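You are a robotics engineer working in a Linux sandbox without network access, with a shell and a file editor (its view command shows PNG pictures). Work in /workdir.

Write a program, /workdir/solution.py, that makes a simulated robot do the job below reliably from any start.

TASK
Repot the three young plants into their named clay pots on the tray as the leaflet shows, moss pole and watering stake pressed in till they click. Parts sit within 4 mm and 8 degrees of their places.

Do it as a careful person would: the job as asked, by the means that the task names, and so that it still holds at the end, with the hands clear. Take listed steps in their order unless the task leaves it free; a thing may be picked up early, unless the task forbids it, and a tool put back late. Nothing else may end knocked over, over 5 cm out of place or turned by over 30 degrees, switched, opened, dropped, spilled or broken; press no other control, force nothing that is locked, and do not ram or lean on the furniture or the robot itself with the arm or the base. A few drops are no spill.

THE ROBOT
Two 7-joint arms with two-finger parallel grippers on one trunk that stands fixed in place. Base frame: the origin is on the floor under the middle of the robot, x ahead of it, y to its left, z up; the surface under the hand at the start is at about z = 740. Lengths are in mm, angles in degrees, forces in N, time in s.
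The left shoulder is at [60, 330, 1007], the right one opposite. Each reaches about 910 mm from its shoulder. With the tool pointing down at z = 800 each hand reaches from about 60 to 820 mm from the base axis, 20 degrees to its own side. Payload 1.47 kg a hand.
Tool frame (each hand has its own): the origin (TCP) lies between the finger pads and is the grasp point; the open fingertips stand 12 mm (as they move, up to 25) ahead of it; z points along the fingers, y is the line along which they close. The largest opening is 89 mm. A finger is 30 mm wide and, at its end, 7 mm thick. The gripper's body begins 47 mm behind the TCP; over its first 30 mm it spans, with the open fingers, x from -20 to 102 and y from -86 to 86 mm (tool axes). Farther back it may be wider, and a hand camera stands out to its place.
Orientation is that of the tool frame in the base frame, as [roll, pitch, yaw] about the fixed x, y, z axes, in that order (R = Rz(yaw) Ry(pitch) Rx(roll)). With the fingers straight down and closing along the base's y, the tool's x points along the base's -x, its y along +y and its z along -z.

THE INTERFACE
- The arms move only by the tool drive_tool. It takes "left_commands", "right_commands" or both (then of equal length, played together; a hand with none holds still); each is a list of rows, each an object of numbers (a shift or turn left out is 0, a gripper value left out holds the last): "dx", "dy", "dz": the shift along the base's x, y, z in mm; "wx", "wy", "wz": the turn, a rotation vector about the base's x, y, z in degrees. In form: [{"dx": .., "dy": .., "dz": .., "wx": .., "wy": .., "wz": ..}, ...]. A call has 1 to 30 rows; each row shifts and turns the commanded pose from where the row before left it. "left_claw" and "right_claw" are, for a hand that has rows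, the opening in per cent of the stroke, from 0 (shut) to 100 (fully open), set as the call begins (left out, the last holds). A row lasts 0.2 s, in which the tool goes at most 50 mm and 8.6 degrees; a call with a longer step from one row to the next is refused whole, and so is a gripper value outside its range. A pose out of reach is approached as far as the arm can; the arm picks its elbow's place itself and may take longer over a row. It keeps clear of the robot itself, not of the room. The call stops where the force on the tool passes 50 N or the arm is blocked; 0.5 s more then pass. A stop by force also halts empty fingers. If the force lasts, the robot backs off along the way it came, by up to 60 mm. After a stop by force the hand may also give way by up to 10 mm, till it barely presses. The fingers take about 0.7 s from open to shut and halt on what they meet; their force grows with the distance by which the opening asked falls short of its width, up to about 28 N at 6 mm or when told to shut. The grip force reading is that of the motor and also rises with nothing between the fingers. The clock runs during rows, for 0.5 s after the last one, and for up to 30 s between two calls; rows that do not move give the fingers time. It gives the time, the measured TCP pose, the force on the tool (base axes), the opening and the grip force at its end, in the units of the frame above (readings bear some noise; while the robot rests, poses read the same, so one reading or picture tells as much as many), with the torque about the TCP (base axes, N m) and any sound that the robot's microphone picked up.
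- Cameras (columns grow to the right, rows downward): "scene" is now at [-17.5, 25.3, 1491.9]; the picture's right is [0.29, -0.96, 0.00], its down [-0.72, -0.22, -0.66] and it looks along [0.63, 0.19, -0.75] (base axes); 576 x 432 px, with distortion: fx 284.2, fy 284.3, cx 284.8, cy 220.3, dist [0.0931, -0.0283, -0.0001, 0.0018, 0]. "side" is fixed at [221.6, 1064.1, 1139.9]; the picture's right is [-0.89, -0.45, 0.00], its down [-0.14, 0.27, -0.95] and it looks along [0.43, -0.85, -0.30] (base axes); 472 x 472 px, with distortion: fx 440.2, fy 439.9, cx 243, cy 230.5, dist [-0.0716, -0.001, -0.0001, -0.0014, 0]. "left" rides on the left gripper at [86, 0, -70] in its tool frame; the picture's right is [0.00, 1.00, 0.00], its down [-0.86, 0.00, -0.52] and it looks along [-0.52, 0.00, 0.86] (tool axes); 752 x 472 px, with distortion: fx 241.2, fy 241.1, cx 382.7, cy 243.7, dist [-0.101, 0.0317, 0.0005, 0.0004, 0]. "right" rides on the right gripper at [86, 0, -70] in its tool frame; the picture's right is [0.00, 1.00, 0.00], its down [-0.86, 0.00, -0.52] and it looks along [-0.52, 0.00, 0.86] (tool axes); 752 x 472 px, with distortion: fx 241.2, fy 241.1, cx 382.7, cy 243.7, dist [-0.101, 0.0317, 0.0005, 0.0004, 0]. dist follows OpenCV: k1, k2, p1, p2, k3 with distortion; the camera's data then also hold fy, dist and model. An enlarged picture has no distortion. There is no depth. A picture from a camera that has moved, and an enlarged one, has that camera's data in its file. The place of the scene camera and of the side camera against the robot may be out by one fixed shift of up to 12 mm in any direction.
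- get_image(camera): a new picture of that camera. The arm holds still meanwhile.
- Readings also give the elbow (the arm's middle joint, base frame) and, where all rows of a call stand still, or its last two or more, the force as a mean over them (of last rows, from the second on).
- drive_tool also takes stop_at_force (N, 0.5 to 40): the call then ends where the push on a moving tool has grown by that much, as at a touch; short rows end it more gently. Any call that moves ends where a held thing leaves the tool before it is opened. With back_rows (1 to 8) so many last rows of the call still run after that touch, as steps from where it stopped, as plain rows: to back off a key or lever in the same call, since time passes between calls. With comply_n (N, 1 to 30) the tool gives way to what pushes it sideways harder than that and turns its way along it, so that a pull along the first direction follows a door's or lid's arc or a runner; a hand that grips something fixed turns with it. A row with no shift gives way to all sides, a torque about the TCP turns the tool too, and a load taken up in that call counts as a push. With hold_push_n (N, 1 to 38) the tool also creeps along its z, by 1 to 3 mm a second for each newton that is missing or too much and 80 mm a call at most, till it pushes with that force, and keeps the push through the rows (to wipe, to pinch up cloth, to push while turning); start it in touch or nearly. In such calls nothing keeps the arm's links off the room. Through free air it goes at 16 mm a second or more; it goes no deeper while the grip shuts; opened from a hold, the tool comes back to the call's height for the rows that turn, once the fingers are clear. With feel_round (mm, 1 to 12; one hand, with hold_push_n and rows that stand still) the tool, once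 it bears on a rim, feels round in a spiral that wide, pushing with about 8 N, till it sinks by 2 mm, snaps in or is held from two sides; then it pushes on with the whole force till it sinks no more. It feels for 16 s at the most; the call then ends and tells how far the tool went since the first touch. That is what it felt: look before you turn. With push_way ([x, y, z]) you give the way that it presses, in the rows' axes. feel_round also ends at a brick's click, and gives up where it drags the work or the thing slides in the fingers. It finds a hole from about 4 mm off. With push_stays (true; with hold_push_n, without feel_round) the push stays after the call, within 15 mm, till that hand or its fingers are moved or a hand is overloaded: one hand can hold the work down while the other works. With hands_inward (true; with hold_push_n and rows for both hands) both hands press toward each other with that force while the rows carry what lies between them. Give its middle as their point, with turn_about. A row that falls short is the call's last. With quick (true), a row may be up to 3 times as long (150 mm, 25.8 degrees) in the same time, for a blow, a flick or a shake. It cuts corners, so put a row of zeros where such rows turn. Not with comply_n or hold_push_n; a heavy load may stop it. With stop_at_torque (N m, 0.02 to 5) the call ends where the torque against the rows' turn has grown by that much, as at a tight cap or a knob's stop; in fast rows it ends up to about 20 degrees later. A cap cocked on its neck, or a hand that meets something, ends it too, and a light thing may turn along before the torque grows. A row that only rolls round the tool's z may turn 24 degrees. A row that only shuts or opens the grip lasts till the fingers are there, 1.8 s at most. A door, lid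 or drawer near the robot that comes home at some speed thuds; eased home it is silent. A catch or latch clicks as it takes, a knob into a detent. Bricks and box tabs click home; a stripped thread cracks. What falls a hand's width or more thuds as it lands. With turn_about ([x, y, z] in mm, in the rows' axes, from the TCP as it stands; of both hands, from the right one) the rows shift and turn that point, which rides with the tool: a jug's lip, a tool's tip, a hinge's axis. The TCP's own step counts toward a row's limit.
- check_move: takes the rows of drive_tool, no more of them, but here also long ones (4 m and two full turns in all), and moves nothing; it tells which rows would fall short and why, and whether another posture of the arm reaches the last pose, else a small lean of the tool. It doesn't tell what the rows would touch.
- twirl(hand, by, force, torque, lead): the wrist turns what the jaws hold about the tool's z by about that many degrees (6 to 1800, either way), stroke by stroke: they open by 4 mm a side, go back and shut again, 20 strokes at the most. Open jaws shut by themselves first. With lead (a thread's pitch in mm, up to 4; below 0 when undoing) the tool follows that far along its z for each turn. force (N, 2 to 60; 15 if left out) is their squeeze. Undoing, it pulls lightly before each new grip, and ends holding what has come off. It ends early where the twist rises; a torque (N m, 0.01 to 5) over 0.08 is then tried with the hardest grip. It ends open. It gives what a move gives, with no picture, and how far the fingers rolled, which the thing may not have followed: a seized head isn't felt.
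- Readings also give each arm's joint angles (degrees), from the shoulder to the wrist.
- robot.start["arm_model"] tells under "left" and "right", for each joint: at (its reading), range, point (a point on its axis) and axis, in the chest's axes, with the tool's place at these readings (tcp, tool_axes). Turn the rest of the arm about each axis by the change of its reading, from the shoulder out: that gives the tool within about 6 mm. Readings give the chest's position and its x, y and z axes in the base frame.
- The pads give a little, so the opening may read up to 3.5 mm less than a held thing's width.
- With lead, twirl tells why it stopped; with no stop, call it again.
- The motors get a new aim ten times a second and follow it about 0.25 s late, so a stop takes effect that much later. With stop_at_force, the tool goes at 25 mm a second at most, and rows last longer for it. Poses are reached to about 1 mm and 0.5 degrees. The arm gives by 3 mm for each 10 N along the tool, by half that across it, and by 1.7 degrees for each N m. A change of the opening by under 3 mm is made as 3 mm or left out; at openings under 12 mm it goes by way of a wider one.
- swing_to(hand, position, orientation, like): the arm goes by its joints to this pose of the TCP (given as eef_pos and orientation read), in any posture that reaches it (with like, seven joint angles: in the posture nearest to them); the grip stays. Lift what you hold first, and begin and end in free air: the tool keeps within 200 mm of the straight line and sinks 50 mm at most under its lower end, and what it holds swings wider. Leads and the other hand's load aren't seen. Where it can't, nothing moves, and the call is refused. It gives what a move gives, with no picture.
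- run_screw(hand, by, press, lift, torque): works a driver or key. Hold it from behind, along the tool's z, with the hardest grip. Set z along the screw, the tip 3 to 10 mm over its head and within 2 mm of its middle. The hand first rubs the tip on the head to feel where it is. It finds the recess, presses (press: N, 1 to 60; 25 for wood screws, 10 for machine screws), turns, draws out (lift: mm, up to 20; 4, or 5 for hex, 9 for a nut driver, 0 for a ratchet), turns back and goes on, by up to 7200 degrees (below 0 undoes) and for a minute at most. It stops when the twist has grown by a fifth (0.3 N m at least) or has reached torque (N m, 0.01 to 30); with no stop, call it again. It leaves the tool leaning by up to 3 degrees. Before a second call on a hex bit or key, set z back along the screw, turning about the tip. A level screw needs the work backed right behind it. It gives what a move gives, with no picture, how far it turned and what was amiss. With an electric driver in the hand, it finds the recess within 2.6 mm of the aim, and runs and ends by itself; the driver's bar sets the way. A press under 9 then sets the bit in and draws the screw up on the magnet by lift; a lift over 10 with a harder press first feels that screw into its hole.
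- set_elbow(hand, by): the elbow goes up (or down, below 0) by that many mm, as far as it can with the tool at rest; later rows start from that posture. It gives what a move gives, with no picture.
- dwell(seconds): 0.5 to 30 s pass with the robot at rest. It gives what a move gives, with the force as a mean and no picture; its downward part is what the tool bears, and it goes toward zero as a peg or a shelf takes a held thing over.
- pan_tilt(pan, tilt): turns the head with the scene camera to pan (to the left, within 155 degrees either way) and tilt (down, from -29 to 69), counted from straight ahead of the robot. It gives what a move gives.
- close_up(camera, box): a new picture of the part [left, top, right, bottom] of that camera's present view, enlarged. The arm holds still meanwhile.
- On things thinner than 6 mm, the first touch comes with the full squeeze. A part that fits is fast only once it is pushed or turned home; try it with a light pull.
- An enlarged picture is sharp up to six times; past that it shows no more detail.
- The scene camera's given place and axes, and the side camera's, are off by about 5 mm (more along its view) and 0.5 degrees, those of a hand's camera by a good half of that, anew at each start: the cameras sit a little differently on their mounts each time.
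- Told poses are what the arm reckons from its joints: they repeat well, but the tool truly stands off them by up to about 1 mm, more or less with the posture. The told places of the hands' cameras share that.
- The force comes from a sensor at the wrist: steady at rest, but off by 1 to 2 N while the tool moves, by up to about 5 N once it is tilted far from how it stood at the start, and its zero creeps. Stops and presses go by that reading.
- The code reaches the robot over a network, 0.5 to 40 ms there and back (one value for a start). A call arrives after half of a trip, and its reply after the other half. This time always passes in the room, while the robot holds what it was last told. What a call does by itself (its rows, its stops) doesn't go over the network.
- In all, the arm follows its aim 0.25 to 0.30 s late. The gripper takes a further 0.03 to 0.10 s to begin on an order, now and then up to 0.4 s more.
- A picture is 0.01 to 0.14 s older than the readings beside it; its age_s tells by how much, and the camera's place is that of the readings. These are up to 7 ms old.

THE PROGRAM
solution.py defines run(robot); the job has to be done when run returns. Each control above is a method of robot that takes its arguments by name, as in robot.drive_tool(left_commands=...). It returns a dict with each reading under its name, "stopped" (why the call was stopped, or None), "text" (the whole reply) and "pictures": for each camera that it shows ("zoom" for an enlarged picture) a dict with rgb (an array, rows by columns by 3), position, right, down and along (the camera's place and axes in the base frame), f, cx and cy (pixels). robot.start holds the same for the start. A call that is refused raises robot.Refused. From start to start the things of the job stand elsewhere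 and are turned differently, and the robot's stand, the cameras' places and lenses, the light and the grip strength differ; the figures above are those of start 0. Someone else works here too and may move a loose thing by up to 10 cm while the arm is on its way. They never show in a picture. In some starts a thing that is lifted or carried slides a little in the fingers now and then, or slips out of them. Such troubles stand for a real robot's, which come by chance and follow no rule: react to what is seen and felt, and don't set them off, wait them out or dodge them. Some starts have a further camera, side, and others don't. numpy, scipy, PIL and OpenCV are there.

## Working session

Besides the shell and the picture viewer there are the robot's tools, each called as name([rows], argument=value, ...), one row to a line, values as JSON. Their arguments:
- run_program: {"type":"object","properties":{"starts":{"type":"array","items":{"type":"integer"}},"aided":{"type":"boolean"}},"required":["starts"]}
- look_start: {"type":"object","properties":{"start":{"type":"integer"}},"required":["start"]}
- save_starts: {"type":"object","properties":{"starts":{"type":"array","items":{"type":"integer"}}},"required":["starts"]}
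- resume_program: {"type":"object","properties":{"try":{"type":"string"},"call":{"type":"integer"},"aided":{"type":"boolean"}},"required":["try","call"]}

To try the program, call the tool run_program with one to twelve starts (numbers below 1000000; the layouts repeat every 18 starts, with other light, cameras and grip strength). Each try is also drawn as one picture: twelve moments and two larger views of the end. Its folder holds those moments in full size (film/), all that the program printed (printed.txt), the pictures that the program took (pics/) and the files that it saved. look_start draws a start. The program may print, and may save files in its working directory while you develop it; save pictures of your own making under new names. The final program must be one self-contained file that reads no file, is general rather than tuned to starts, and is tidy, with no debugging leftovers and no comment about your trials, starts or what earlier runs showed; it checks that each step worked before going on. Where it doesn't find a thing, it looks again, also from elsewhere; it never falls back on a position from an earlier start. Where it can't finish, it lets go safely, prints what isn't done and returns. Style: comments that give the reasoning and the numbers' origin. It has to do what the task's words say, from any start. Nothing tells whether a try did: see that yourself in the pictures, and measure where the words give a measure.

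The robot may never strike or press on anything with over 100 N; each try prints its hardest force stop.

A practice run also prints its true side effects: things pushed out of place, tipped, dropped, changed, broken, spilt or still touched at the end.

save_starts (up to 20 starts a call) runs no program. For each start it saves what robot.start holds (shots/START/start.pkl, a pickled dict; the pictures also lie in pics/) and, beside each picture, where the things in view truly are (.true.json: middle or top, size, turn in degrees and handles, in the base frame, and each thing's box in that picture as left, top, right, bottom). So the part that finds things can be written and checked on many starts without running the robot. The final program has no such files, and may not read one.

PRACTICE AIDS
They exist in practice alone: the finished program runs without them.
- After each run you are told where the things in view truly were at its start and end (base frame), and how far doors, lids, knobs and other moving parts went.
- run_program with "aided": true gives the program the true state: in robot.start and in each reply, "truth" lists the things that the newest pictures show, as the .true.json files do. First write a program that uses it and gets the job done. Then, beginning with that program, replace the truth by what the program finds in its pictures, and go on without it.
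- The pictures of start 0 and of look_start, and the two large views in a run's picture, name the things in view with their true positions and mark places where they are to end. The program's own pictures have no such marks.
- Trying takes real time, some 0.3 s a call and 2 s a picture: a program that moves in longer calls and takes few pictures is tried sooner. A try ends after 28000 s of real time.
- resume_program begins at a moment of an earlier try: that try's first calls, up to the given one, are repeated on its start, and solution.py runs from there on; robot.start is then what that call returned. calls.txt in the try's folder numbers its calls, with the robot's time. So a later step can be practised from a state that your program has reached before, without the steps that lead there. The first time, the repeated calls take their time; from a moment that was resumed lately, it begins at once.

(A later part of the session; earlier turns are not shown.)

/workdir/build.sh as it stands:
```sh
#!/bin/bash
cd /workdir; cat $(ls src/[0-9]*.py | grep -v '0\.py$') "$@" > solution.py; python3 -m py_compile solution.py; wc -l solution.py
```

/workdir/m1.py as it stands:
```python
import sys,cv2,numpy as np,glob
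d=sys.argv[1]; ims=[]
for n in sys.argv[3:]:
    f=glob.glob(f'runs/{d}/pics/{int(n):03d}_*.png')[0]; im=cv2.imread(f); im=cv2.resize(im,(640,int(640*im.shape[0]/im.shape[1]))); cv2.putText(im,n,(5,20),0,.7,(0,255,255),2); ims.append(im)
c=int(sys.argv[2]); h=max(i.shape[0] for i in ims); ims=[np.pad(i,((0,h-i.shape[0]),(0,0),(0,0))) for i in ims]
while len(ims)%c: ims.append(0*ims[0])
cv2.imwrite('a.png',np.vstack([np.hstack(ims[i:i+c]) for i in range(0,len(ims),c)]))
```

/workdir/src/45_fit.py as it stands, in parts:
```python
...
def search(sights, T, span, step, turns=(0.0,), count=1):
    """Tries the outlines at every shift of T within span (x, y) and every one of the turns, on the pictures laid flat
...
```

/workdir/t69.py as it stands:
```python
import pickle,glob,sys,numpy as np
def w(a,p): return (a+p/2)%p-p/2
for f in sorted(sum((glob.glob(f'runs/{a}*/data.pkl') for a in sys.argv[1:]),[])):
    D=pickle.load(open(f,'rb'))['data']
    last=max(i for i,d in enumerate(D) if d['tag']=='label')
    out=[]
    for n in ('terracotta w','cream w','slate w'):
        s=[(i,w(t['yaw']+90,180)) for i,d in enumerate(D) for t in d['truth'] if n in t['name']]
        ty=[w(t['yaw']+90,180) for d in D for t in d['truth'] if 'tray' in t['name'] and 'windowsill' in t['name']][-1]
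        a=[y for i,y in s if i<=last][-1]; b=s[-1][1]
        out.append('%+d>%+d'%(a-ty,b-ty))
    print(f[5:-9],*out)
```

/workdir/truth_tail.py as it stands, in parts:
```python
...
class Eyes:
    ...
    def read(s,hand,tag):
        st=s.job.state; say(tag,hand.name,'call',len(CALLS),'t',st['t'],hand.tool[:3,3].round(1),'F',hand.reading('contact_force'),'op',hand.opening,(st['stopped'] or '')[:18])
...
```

run_program(starts=[82,81,86,78], aided=true)

```text
start 82: the program ran to its end; ended at 737 s after 381 calls; force stops 0; side effects: none; picture: runs/045_start82/film.png
truly, at the start (base frame, mm): windowsill tray middle [720.0, 230.0, 750.0], turned -90.0 degrees; terracotta windowsill pot middle [686.0, 597.0, 790.0], turned -163.0 degrees; drain disc middle [378.0, 94.0, 755.0], turned 63.0 degrees; young monstera middle [819.0, -67.0, 861.0], turned 1.0 degrees; cream windowsill pot middle [454.0, 592.0, 790.0], turned -64.0 degrees; drain disc middle [611.0, 211.0, 755.0], turned -171.0 degrees; young money tree middle [704.0, -70.0, 856.0], turned 1.0 degrees; slate windowsill pot middle [479.0, 304.0, 790.0], turned -84.0 degrees; drain disc middle [491.0, 165.0, 755.0], turned 123.0 degrees; young elephant ear middle [589.0, -71.0, 872.0], turned 1.0 degrees; moss pole middle [591.0, 46.0, 857.0], turned -89.0 degrees; watering stake middle [531.0, 44.0, 808.0], turned -89.0 degrees; cane block middle [561.0, 45.0, 759.0], turned -89.0 degrees; nursery pack middle [704.0, -60.0, 777.0], turned -89.0 degrees; cedar slat middle [525.0, -415.0, 750.0], turned -88.0 degrees; cedar slat middle [577.0, -419.0, 750.0], turned -91.0 degrees
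truly, at the end (base frame, mm): windowsill tray middle [720.0, 230.0, 750.0], turned -90.0 degrees; terracotta windowsill pot middle [720.0, 365.0, 794.0], turned -92.0 degrees; drain disc middle [720.0, 94.0, 764.0], turned 29.0 degrees; young monstera middle [711.0, 366.0, 869.0], turned -89.0 degrees; cream windowsill pot middle [720.0, 230.0, 794.0], turned -90.0 degrees; drain disc middle [719.0, 365.0, 764.0], turned -180.0 degrees; young money tree middle [712.0, 230.0, 865.0], turned -91.0 degrees; slate windowsill pot middle [719.0, 94.0, 794.0], turned -86.0 degrees; drain disc middle [718.0, 231.0, 764.0], turned 117.0 degrees; young elephant ear middle [723.0, 87.0, 881.0], turned 20.0 degrees; moss pole middle [742.0, 366.0, 908.0], turned -76.0 degrees; watering stake middle [713.0, 116.0, 859.0], turned -70.0 degrees
All three plants are repotted.

start 81: the program ran to its end; ended at 697 s after 352 calls; force stops 0; side effects: none; picture: runs/045_start81/film.png
truly, at the start (base frame, mm): windowsill tray middle [724.0, 155.0, 750.0], turned -93.0 degrees; terracotta windowsill pot middle [716.0, 461.0, 790.0], turned -151.0 degrees; drain disc middle [601.0, 242.0, 755.0], turned -174.0 degrees; young monstera middle [728.0, -213.0, 861.0], turned -4.0 degrees; cream windowsill pot middle [521.0, 527.0, 790.0], turned -29.0 degrees; drain disc middle [437.0, 154.0, 755.0], turned -81.0 degrees; young money tree middle [614.0, -206.0, 856.0], turned -4.0 degrees; slate windowsill pot middle [519.0, 352.0, 790.0], turned 170.0 degrees; drain disc middle [581.0, 76.0, 755.0], turned 45.0 degrees; young elephant ear middle [499.0, -197.0, 872.0], turned -4.0 degrees; moss pole middle [579.0, -48.0, 857.0], turned -62.0 degrees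; watering stake middle [526.0, -76.0, 808.0], turned -62.0 degrees; nursery pack middle [614.0, -196.0, 777.0], turned -94.0 degrees; cane block middle [552.0, -62.0, 759.0], turned -62.0 degrees; cedar slat middle [525.0, -515.0, 750.0], turned -88.0 degrees
truly, at the end (base frame, mm): windowsill tray middle [724.0, 155.0, 750.0], turned -93.0 degrees; terracotta windowsill pot middle [731.0, 290.0, 794.0], turned -94.0 degrees; drain disc middle [732.0, 288.0, 764.0], turned 179.0 degrees; young monstera middle [722.0, 291.0, 869.0], turned -93.0 degrees; cream windowsill pot middle [724.0, 156.0, 794.0], turned -94.0 degrees; drain disc middle [726.0, 155.0, 764.0], turned -93.0 degrees; young money tree middle [714.0, 157.0, 865.0], turned -93.0 degrees; slate windowsill pot middle [716.0, 21.0, 794.0], turned 86.0 degrees; drain disc middle [719.0, 20.0, 764.0], turned 26.0 degrees; young elephant ear middle [720.0, 12.0, 881.0], turned 17.0 degrees; moss pole middle [753.0, 289.0, 908.0], turned -77.0 degrees; watering stake middle [711.0, 41.0, 859.0], turned -28.0 degrees
Looking again, as the drain disc for the slate pot is not where it was.
All three plants are repotted.

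start 86: the program ran to its end; ended at 953 s after 418 calls; force stops 0; side effects: none; picture: runs/045_start86/film.png
truly, at the start (base frame, mm): windowsill tray middle [732.0, 227.0, 750.0], turned -94.0 degrees; terracotta windowsill pot middle [732.0, 550.0, 790.0], turned 111.0 degrees; drain disc middle [560.0, 333.0, 755.0], turned 58.0 degrees; young monstera middle [776.0, -90.0, 861.0], turned 20.0 degrees; cream windowsill pot middle [532.0, 650.0, 790.0], turned 7.0 degrees; drain disc middle [572.0, 142.0, 755.0], turned -51.0 degrees; young money tree middle [669.0, -130.0, 856.0], turned 20.0 degrees; slate windowsill pot middle [511.0, 481.0, 790.0], turned 98.0 degrees; drain disc middle [421.0, 128.0, 755.0], turned 77.0 degrees; young elephant ear middle [560.0, -167.0, 872.0], turned 20.0 degrees; moss pole middle [572.0, 45.0, 857.0], turned -89.0 degrees; watering stake middle [512.0, 44.0, 808.0], turned -89.0 degrees; cedar slat middle [525.0, -415.0, 750.0], turned -88.0 degrees; cane block middle [542.0, 44.0, 759.0], turned -89.0 degrees; nursery pack middle [665.0, -120.0, 777.0], turned -70.0 degrees; cedar slat middle [577.0, -419.0, 750.0], turned -91.0 degrees
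truly, at the end (base frame, mm): windowsill tray middle [732.0, 227.0, 750.0], turned -94.0 degrees; terracotta windowsill pot middle [741.0, 362.0, 794.0], turned 85.0 degrees; drain disc middle [741.0, 362.0, 764.0], turned 55.0 degrees; young monstera middle [732.0, 363.0, 869.0], turned -92.0 degrees; cream windowsill pot middle [732.0, 226.0, 794.0], turned -95.0 degrees; drain disc middle [733.0, 226.0, 764.0], turned -64.0 degrees; young money tree middle [723.0, 227.0, 865.0], turned -94.0 degrees; slate windowsill pot middle [723.0, 92.0, 794.0], turned 86.0 degrees; drain disc middle [724.0, 93.0, 764.0], turned 54.0 degrees; young elephant ear middle [727.0, 83.0, 881.0], turned 17.0 degrees; moss pole middle [518.0, 166.0, 753.0], turned 40.0 degrees; watering stake middle [512.0, 44.0, 808.0], turned -88.0 degrees
Looking again, as the money tree did not come along as it was taken.
Looking again, as the moss pole did not come along as it was taken.
Looking again, as not to be found: moss pole.
Looking again, as not to be found: moss pole.
Looking again, as not to be found: moss pole.
Not in place: moss pole, watering stake.

start 78: the program ran to its end; ended at 725 s after 391 calls; force stops 0; side effects: none; picture: runs/045_start78/film.png
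truly, at the start (base frame, mm): windowsill tray middle [708.0, 133.0, 750.0], turned -90.0 degrees; terracotta windowsill pot middle [708.0, 437.0, 790.0], turned 170.0 degrees; drain disc middle [379.0, 15.0, 755.0], turned -104.0 degrees; young monstera middle [682.0, -172.0, 861.0], turned 6.0 degrees; cream windowsill pot middle [439.0, 461.0, 790.0], turned 96.0 degrees; drain disc middle [557.0, 98.0, 755.0], turned 175.0 degrees; young money tree middle [568.0, -186.0, 856.0], turned 6.0 degrees; slate windowsill pot middle [523.0, 264.0, 790.0], turned 46.0 degrees; drain disc middle [860.0, -30.0, 755.0], turned 93.0 degrees; young elephant ear middle [453.0, -197.0, 872.0], turned 6.0 degrees; moss pole middle [586.0, -40.0, 857.0], turned -99.0 degrees; watering stake middle [527.0, -31.0, 808.0], turned -99.0 degrees; cane block middle [556.0, -36.0, 759.0], turned -99.0 degrees; nursery pack middle [567.0, -176.0, 777.0], turned -84.0 degrees
truly, at the end (base frame, mm): windowsill tray middle [708.0, 133.0, 750.0], turned -90.0 degrees; terracotta windowsill pot middle [709.0, 270.0, 794.0], turned 89.0 degrees; drain disc middle [707.0, 132.0, 764.0], turned -88.0 degrees; young monstera middle [700.0, 271.0, 869.0], turned -89.0 degrees; cream windowsill pot middle [707.0, 133.0, 794.0], turned 93.0 degrees; drain disc middle [709.0, 269.0, 764.0], turned 178.0 degrees; young money tree middle [699.0, 133.0, 865.0], turned -89.0 degrees; slate windowsill pot middle [709.0, 0.0, 794.0], turned 93.0 degrees; drain disc middle [709.0, 0.0, 764.0], turned 30.0 degrees; young elephant ear middle [712.0, -9.0, 881.0], turned 20.0 degrees; moss pole middle [731.0, 271.0, 908.0], turned -90.0 degrees; watering stake middle [702.0, 20.0, 859.0], turned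 -54.0 degrees
truly, parts that move: brown carton right wall turns from 90 (shut) to 0 (open) degrees: 2 at the start, 2 to 2 on the way, 2 at the end
Looking again, as the money tree did not come along as it was taken.
All three plants are repotted.
```

```bash
cd /workdir && ./build.sh >/dev/null; sed -i 's/^    last=max(i for i,d in enumerate(D) if d\[.tag.\]==.label.)/    last=max([i for i,d in enumerate(D) if d["tag"]=="label"] or [0])/' t69.py; python3 t69.py 03[7-9] 04 2>&1 | paste - - - | cut -c1-170; grep -n -A30 -m1 -- '--- moss pole' runs/045_start86/log.txt | cut -c1-200; grep -B8 -A3 'money tree did not' runs/045_start86/log.txt runs/045_start78/log.txt -h | cut -c1-200
```

```text
040_start42 +2>+2 +2>+2 +2>+1	040_start44 -1>-1 +1>+1 +0>+0	040_start45 -1>-1 -2>-2 +3>+3
040_start46 -73>-73 +26>+26 +6>+6	040_start47 +0>+0 -1>-1 -3>-3	040_start48 -1>-1 -1>-1 -2>-2
040_start49 +2>+2 +1>+1 -1>-1	040_start50 +0>+0 -3>-3 +1>+1	040_start51 +1>+1 -1>-1 +0>+0
040_start52 +0>+0 -3>-3 -2>-2	040_start53 +1>+1 -3>-3 +1>+1	040_start54 -2>-2 +3>+3 +3>+3
041_start46 +0>+0 +2>+2 -4>-4	041_start55 +0>+0 -4>-4 -5>-5	041_start56 +1>+1 -1>-1 -2>-2
041_start57 +1>+1 +0>+0 -1>-1	041_start58 -2>-2 -5>-5 +0>+0	041_start59 +1>+1 -1>-1 +0>+0
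041_start60 -1>-1 +1>+1 +2>+2	041_start61 +0>+0 +0>+0 +0>+0	041_start62 +0>+0 +3>+3 +2>+2
041_start63 +0>+0 -1>-1 -3>-3	041_start64 -1>-1 +0>+0 +0>+0	041_start65 +1>+1 -1>-1 -3>-3
043_start66 -1>-1 +1>+1 -1>-1	043_start67 +1>+1 +1>+1 -5>-5	043_start68 -2>-2 -3>-3 +0>+0
043_start69 +0>+0 +1>+1 +2>+1	043_start70 +0>+0 +1>+1 -1>-1	043_start71 +1>+1 -2>-2 -4>-4
043_start72 -1>-1 -2>-2 -3>-3	043_start73 +0>+0 +0>+0 -2>-2	043_start74 +1>+1 +6>+6 -3>-3
043_start75 -1>-1 +0>+0 +0>+0	043_start76 +0>+0 -1>-1 -4>-5	043_start77 -1>-1 -1>-1 -1>-1
045_start78 -1>-1 +3>+3 +3>+3	045_start81 -1>-1 -1>-1 -1>-1	045_start82 -2>-2 +0>+0 +4>+4
045_start86 -1>-1 -1>-1 +0>+0		
135:--- moss pole left az -45 tilt 45  final c315 t656
136-    entry p83 moss pole ev 112 moved [ 6.  -9.7] y0 err [ 8 -9  0] y0
137-    grasp p84 moss pole ev 109 moved [-6.9  7.4] y-0 err [ 1 -1  0] y0
138-    lift p85 SLID! m 0.88/129 [ 5.  -1.  12.7] [ 0. -3. -0.]
139-    feel 3.0 stop short [ 0.5 -0.5 44.6] F [ 0.1  1.1 -0.2] c328
140-   HEARD ['heard: thud'] 329
141-!!! TROUBLE the moss pole did not come along as it was taken c330 t684
142-=== survey c332 t688
143-!!! TROUBLE not to be found: moss pole c360 t746
144-=== survey c360 t746
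145-!!! TROUBLE not to be found: moss pole c388 t832
146-=== survey c388 t832
147-!!! TROUBLE not to be found: moss pole c416 t918
148-END c418 t953 cpu 299
    load m 0.77  err [0 1 0] y-1
    feel 4.0 stop short [ 0.9 -0.3  9.4] F [ 1.   0.8 -1.1] c190
    out p54 money tree ev 250 moved [-0.3  0.7] y0 err [-1 -1  0] y-1
--- money tree left az 45 tilt 74 t final c193 t393
    entry p55 money tree ev 249 moved [ 0.4 -1.1] y1 err [ 0 -2  0] y0
    grasp p56 money tree ev 96 moved [-0.2  1.9] y-0 err [0 0 0] y0
    lift p57 SLID! m 0.40/116 [-9.8 -1.7 13.5] [1. 2. 0.]
    feel 3.0 stop short [ 0.   0.3 14.5] F [ 0.9  1.4 -1. ] c205
!!! TROUBLE the money tree did not come along as it was taken c207 t419
=== survey c209 t424
   c221 t441 open [10, 9, 12, 13] skew [113.2, -85.7, -0.4] ['err [2 2 0] y-1', 'err [5 1 0] y1', 'err [0 0 0] y-1'] [[732, 228], [667, -118], [544, 45], [741, 362], [733, 226], [723, 93], [741, 362],
--- money tree left az 45 tilt 74 t final c221 t441
--
    load m 0.84  err [0 1 1] y0
    feel 4.0 stop short [-0.2 -0.3  9.1] F [-0.5 -0.7  0.1] c220
    out p59 money tree ev 248 moved [-0.1 -0.6] y-1 err [0 0 0] y-1
--- money tree left az 45 tilt 74 t final c223 t394
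    entry p60 money tree ev 249 moved [1.3 1.4] y2 err [1 1 0] y1
    grasp p61 money tree ev 149 moved [-0.7 -1.2] y-0 err [1 0 0] y1
    lift p62 SLID! m 0.37/157 [-12.8  -0.3   5.1] [-2.  0.  0.]
    feel 3.0 stop short [ 0.1 -0.7 17.5] F [-0.2 -0.4 -1. ] c236
!!! TROUBLE the money tree did not come along as it was taken c238 t420
=== survey c240 t425
   c252 t445 open [10, 9, 12, 13] skew [96.3, 50.7, -0.8] ['err [2 4 0] y0', 'err [0 7 0] y3', 'err [0 0 0] y-1'] [[709, 134], [569, -172], [559, -33], [709, 270], [707, 133], [710, 0], [710, 270], [7
--- money tree left az 0 tilt 59 t final c252 t445
```

```bash
cd /workdir && python3 - <<'E'
import glob,re,collections
c=collections.Counter(); n=0
for f in sorted(glob.glob('runs/0[2-4]*/printed.txt')):
    if int(f[5:8])<24: continue
    n+=1
    for l in open(f):
        if re.search('slipped|slid|come along',l): c[re.sub(r' for the \w+ pot','',l.strip()[18:])]+=1; 
        if 'slipped' in l: print(f[5:-12],l.strip()[18:],'|',open(f).read().strip().split('\n')[-1][:80])
print(n,c.most_common())
E
grep -h 'SLID' runs/04*/log.txt runs/03[5-9]*/log.txt | wc -l; for f in runs/04*/log.txt; do awk -v f=${f:5:11} '/^---/{t=$2" "$3} /lift p/{s=$0; gsub(/.*\/[0-9]+ \[/,"",s); gsub(/\].*/,"",s); split(s,a," "); if (a[1]^2+a[2]^2+a[3]^2>36) print f,t,$0} /SLID \[/{s=$0; gsub(/.*SLID \[/,"",s); gsub(/\].*/,"",s); split(s,a," "); if (a[1]^2+a[2]^2+a[3]^2>36) print f,t,$0}' $f; done | cut -c1-130
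```

```text
028_start28 the money tree slipped out of the fingers. | Not in place: money tree, monstera, moss pole, watering stake.
029_start28 the elephant ear slipped out of the fingers. | All three plants are repotted.
029_start30 the money tree slipped out of the fingers. | Not in place: money tree, monstera, moss pole, watering stake.
030_start2 the elephant ear slipped out of the fingers. | All three plants are repotted.
030_start4 the elephant ear slipped out of the fingers. | All three plants are repotted.
030_start7 the elephant ear slipped out of the fingers. | Not in place: monstera, moss pole, watering stake.
033_start42 the drain disc for the slate pot slipped out of the fingers. | Not in place: money tree, monstera, moss pole, watering stake.
99 [('the money tree did not come along as it was taken.', 11), ('the monstera did not come along as it was taken.', 5), ('the monstera slid down in the fingers.', 5), ('the elephant ear slipped out of the fingers.', 4), ('the money tree slipped out of the fingers.', 2), ('the elephant ear did not come along as it was taken.', 1), ('the drain disc slipped out of the fingers.', 1), ('the cream pot did not come along as it was taken.', 1), ('the moss pole did not come along as it was taken.', 1)]
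150
040_start42 monstera right     load m 0.69 SLID [ 3.6  9.  -0.1] [ 2.  -0.7 -4.8] err [ 0 -9  5] y-1 TILT 6
040_start45 drain disc     load m 0.64 SLID [-1.8  0.2  7.4] [-0. -0.  0.] err [ 1  2 -4] y2
040_start45 elephant ear     load m 0.81 SLID [ 0.  -0.5  9.1] [ 0.3 -1.5  0.3] err [ 1 -4  0] y-1
040_start45 moss pole     load m 0.89 SLID [ 8.1  2.  -7.5] [-0.4  3.1  0.4] err [-4 -1  0] y0 TILT 3
040_start47 elephant ear     lift p52  m 0.71/184 [0.6 2.3 6. ] [ 1.  2. -1.]
040_start49 monstera right     load m 0.74 SLID [2.5 9.  1.4] [ 1.3  0.3 -4.1] err [7 6 4] y-1 TILT 4
040_start49 monstera left     load m 0.66 SLID [1.3 8.5 1.2] [ 0.2  0.3 -3.7] err [-7 -6  4] y-1 TILT 4
040_start50 cream pot     load m 0.86 SLID [0.9 1.6 6.3] [-0.2  0.1 -0. ] err [0 0 1] y4
040_start50 drain disc     load m 0.53 SLID [ 0.4 -0.3 -6.1] [ 0. -0. -0.] err [1 0 6] y-1
040_start50 money tree     load m 0.54 SLID [-6.9  0.2 -1.5] [ 0.2 -0.2  0.2] err [0 2 1] y0 TILT 2
040_start50 monstera left     load m 0.68 SLID [0.6 6.  0.5] [-0.3  0.2 -2.4] err [-4 -4  2] y-1 TILT 2
040_start50 moss pole     lift p79  m 0.90/131 [7.3 0.3 9.1] [-0. -1.  0.]
040_start50 moss pole     load m 0.93 SLID [ 7.6 -0.1  8.9] [-0.  -0.2 -0.1] err [ 2 -1  0] y0
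040_start53 drain disc     load m 0.70 SLID [ 2.7 -0.1 -5.5] [ 0. -0. -0.] err [1 0 6] y0
040_start53 moss pole     lift p84  m 0.86/131 [ 5.1  0.7 -4.4] [-0.  0.  0.]
040_start53 moss pole     load m 0.95 SLID [ 5.7  0.5 -5.3] [-0.1  1.   0.2] err [0 0 0] y0
040_start54 monstera right     load m 0.67 SLID [-0.1  6.4 -0. ] [-1.2  0.1 -2.4] err [6 2 2] y-1 TILT 2
041_start46 slate pot     lift p27  m 0.72/125 [ 6.3  0.4 -1.4] [ 0. -0.  0.]
041_start46 slate pot     load m 0.79 SLID [ 6.  -0.1 -1.2] [0.1 0.  0. ] err [ 0 -1  4] y5 TILT 3
041_start46 monstera left     load m 0.71 SLID [ 0.7  8.8 -2.1] [-1.1 -0.9 -3.6] err [-8 -6  3] y-1 TILT 4
041_start57 monstera left     load m 0.65 SLID [1.5 8.1 1.5] [ 0.7  0.4 -3.6] err [-6 -7  3] y-1 TILT 3
041_start59 monstera right     load m 0.65 SLID [1.9 6.7 1.4] [ 1.4  0.2 -3.5] err [5 3 4] y-1 TILT 4
041_start59 monstera left     load m 0.69 SLID [1.5 9.9 0.5] [ 0.4 -0.1 -4.4] err [-7 -8  4] y-2 TILT 4
041_start60 monstera right     lift p68  m 0.66/91 [-4.7  5.8 -0.5] [ 2. -1. -3.]
041_start60 monstera right     load m 0.58 SLID [-3.6  5.3 -0.2] [ 0.9 -0.6 -2.6] err [-1 -6  4] y-3 TILT 4
041_start60 monstera left     load m 0.64 SLID [ 0.2  5.9 -2.3] [-0.2 -1.  -2.3] err [-6 -3  1] y-1 TILT 2
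041_start62 monstera left     load m 0.70 SLID [0.9 6.1 0.2] [ 0.2 -0.  -2.6] err [-4 -6  1] y-2 TILT 3
043_start67 elephant ear     load m 0.81 SLID [-2.3 -1.8  6.5] [-1.   2.   1.6] err [ 3 -5  1] y0 TILT 2
043_start67 monstera right     load m 0.74 SLID [1.9 7.2 2.7] [ 0.6  1.  -3.3] err [5 7 4] y-2 TILT 4
043_start67 monstera left     load m 0.68 SLID [1.6 8.  1.6] [ 0.4  0.5 -3.6] err [-5 -6  3] y-1 TILT 3
043_start68 money tree     lift p63  m 0.56/158 [-2.8  1.4 -6.7] [ 0. -2. -0.]
043_start69 slate pot     lift p19  m 0.56/129 [ 6.  -0.3 -2. ] [-0. -0. -0.]
043_start69 slate pot     load m 0.68 SLID [ 6.1 -0.7 -2.3] [-0.1 -0.  -0. ] err [1 1 5] y-4 TILT 3
043_start69 monstera left     load m 0.69 SLID [2.9 6.8 4.2] [ 1.4  1.4 -3.9] err [ 4 -8  7] y0 TILT 4
043_start71 monstera left     load m 0.69 SLID [1.3 9.8 0.3] [ 0.3 -0.3 -4.3] err [-8 -7  4] y-1 TILT 4
043_start73 elephant ear     load m 0.80 SLID [-2.4 -2.2  6.4] [-1.1  2.   1.7] err [ 5 -3  1] y0 TILT 2
043_start74 monstera left     load m 0.69 SLID [ 0.2  6.9 -0.1] [-0.7 -0.2 -2.8] err [-6 -4  2] y-1 TILT 3
043_start75 slate pot     load m 0.52 SLID [-8.3  1.3  0.8] [-0.1 -0.   0. ] err [ 0  0 11] y4 TILT 6
043_start75 elephant ear     load m 0.74 SLID [0.3 9.2 2.7] [ 1.8  1.3 -5.3] err [  4 -11   3] y0 TILT 5
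043_start75 monstera left     load m 0.74 SLID [ 2.7 11.2 -0.1] [ 1.6 -0.4 -5.1] err [-8 -8  6] y-2 TILT 6
043_start76 slate pot     lift p19  m 0.68/135 [-6.3  2.2  0.6] [-0.  0.  0.]
043_start76 slate pot     load m 0.73 SLID [-6.4  2.2  0.6] [-0.2  0.   0. ] err [ 0 -2  3] y4 TILT 3
043_start77 monstera right     load m 0.73 SLID [3.6 4.  4.5] [ 2.4  1.4 -2.6] err [2 7 5] y-1 TILT 3
045_start78 money tree     lift p62 SLID! m 0.37/157 [-12.8  -0.3   5.1] [-2.  0.  0.]
045_start78 monstera right     load m 0.70 SLID [0.8 6.5 0.5] [ 0.1  0.  -2.8] err [ 1 -5  2] y-2 TILT 2
045_start78 monstera left     load m 0.67 SLID [ 3.7 10.9  1.3] [ 2.2  0.  -5.1] err [-7 -8  5] y0 TILT 5
045_start81 monstera left     load m 0.71 SLID [1.5 6.1 0.7] [ 1.3 -0.  -2.9] err [-4 -6  3] y-2 TILT 3
045_start82 elephant ear     load m 0.75 SLID [0.4 7.8 3. ] [ 0.1  0.8 -3.8] err [-2 -8  1] y1 TILT 3
045_start82 monstera left     load m 0.70 SLID [ 3.  10.3 -0.2] [ 2.4 -0.4 -4.9] err [ -3 -10   6] y-1 TILT 5
045_start82 monstera left     load m 0.67 SLID [1.8 8.1 1. ] [ 0.3  0.3 -3.5] err [-6 -7  4] y-1 TILT 4
045_start86 money tree     lift p57 SLID! m 0.40/116 [-9.8 -1.7 13.5] [1. 2. 0.]
045_start86 monstera left     load m 0.66 SLID [1.4 9.4 0.6] [ 0.2  0.3 -4.1] err [-6 -6  4] y-1 TILT 4
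045_start86 moss pole     lift p85 SLID! m 0.88/129 [ 5.  -1.  12.7] [ 0. -3. -0.]grep: runs/03[5-9]*/log.txt: No such file or directory
```

```bash
cd /workdir && cat > m2.py <<'E'
import sys,cv2,numpy as np,glob
d=sys.argv[1]; fs=[f for f in sorted(glob.glob(f'runs/{d}/pics/*.png')) if int(sys.argv[2])<=int(f.split('/')[-1][:3])<=int(sys.argv[3])]; ims=[]
for f in fs:
    im=cv2.imread(f); im=cv2.resize(im,(320,200),interpolation=cv2.INTER_AREA); cv2.putText(im,f.split('/')[-1][:5],(5,15),0,.5,(0,255,255),2); ims.append(im)
c=6
while len(ims)%c: ims.append(0*ims[0])
cv2.imwrite('a.png',np.vstack([np.hstack(ims[i:i+c]) for i in range(0,len(ims),c)]))
E
ls runs/044_start82/pics/*.png | sed 's/.*\///;s/.png//;s/_left//' | tr '\n' ' '; python3 m2.py 044_start82 255 440
```

```text
000 000_right 000_scene 000_side 008 011 016_right 020_scene 021_zoom 022_zoom 023_zoom 027 031 035 040 046 051 056 060 065_right 069_scene 070_zoom 071_zoom 075 077 082 086 095 100 102 107 111 120 125_scene 126_zoom 127_zoom 131 133 137 142 144 150 155 157 161 166 169 176 180 183 186 190 192 198 202 205 209 213 221 226 228 232 237 239 243 251_right 254_right 259_right 263_right 268_right 276 278 283 288 290 297 302 306 310_right 315 323 326 330_right 336 338 344 347 352_right 357 359 372 375 379_right 384_right 387_right 391_right 396_right 403_right 411 413 417 421 430 435 437 441 446 448 452 460 465 468 472_right 476_right 478_right 482_right 486_right 492_right 499 501 506 510 513 520 525 527 532 536 540 546 550 552 555 559 561 566 571 574 578_right 583 586 595 598 602_right 
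```

View /workdir/a.png

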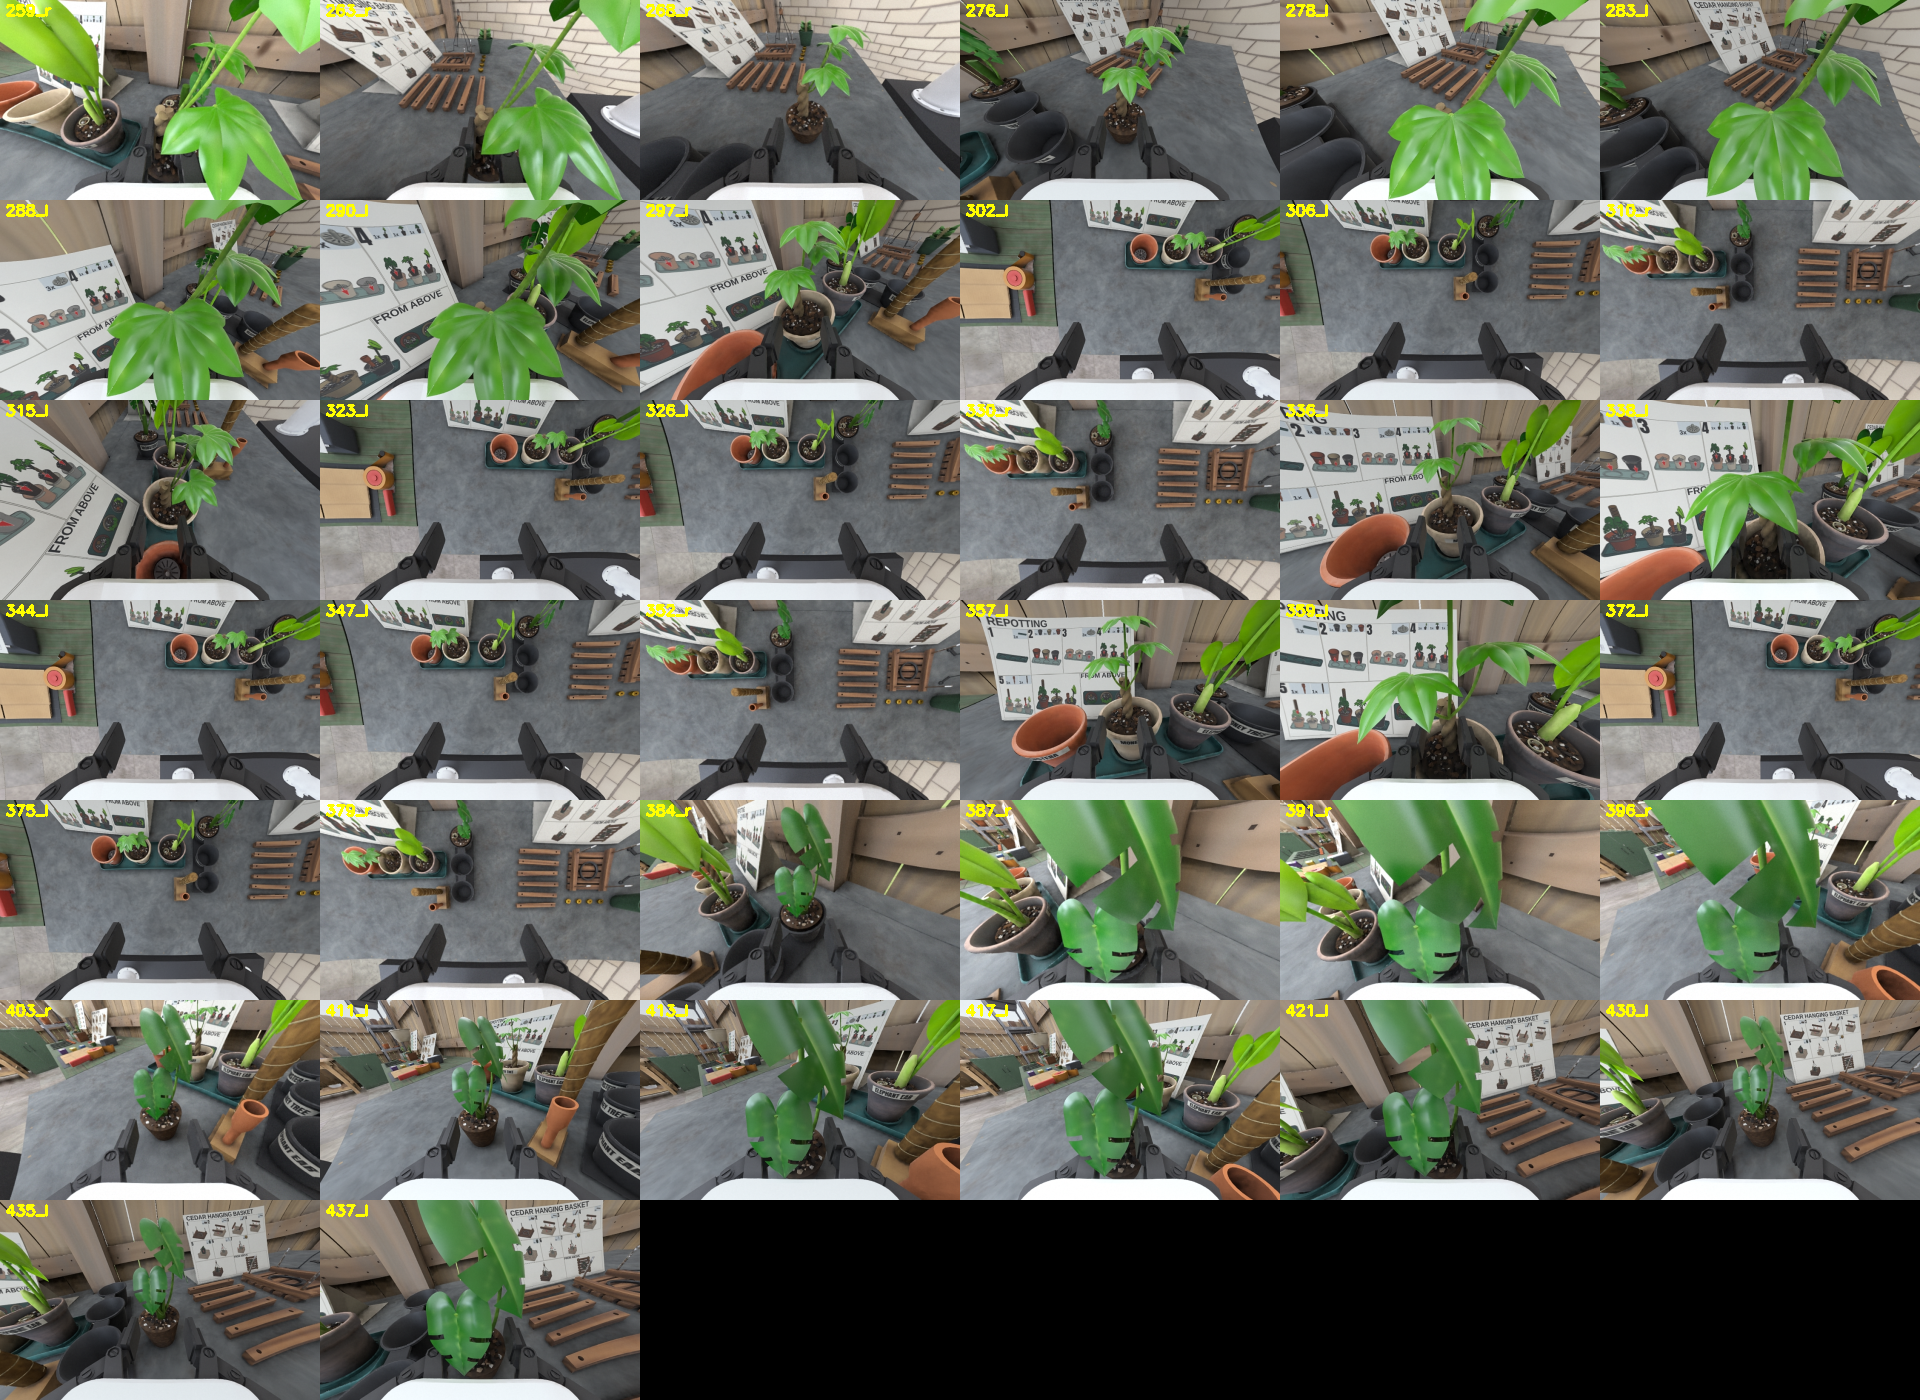

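```bash
cd /workdir && python3 m1.py 044_start82 3 288 290 297 315 336 357 441 446 448
```

```text
(no output)
```

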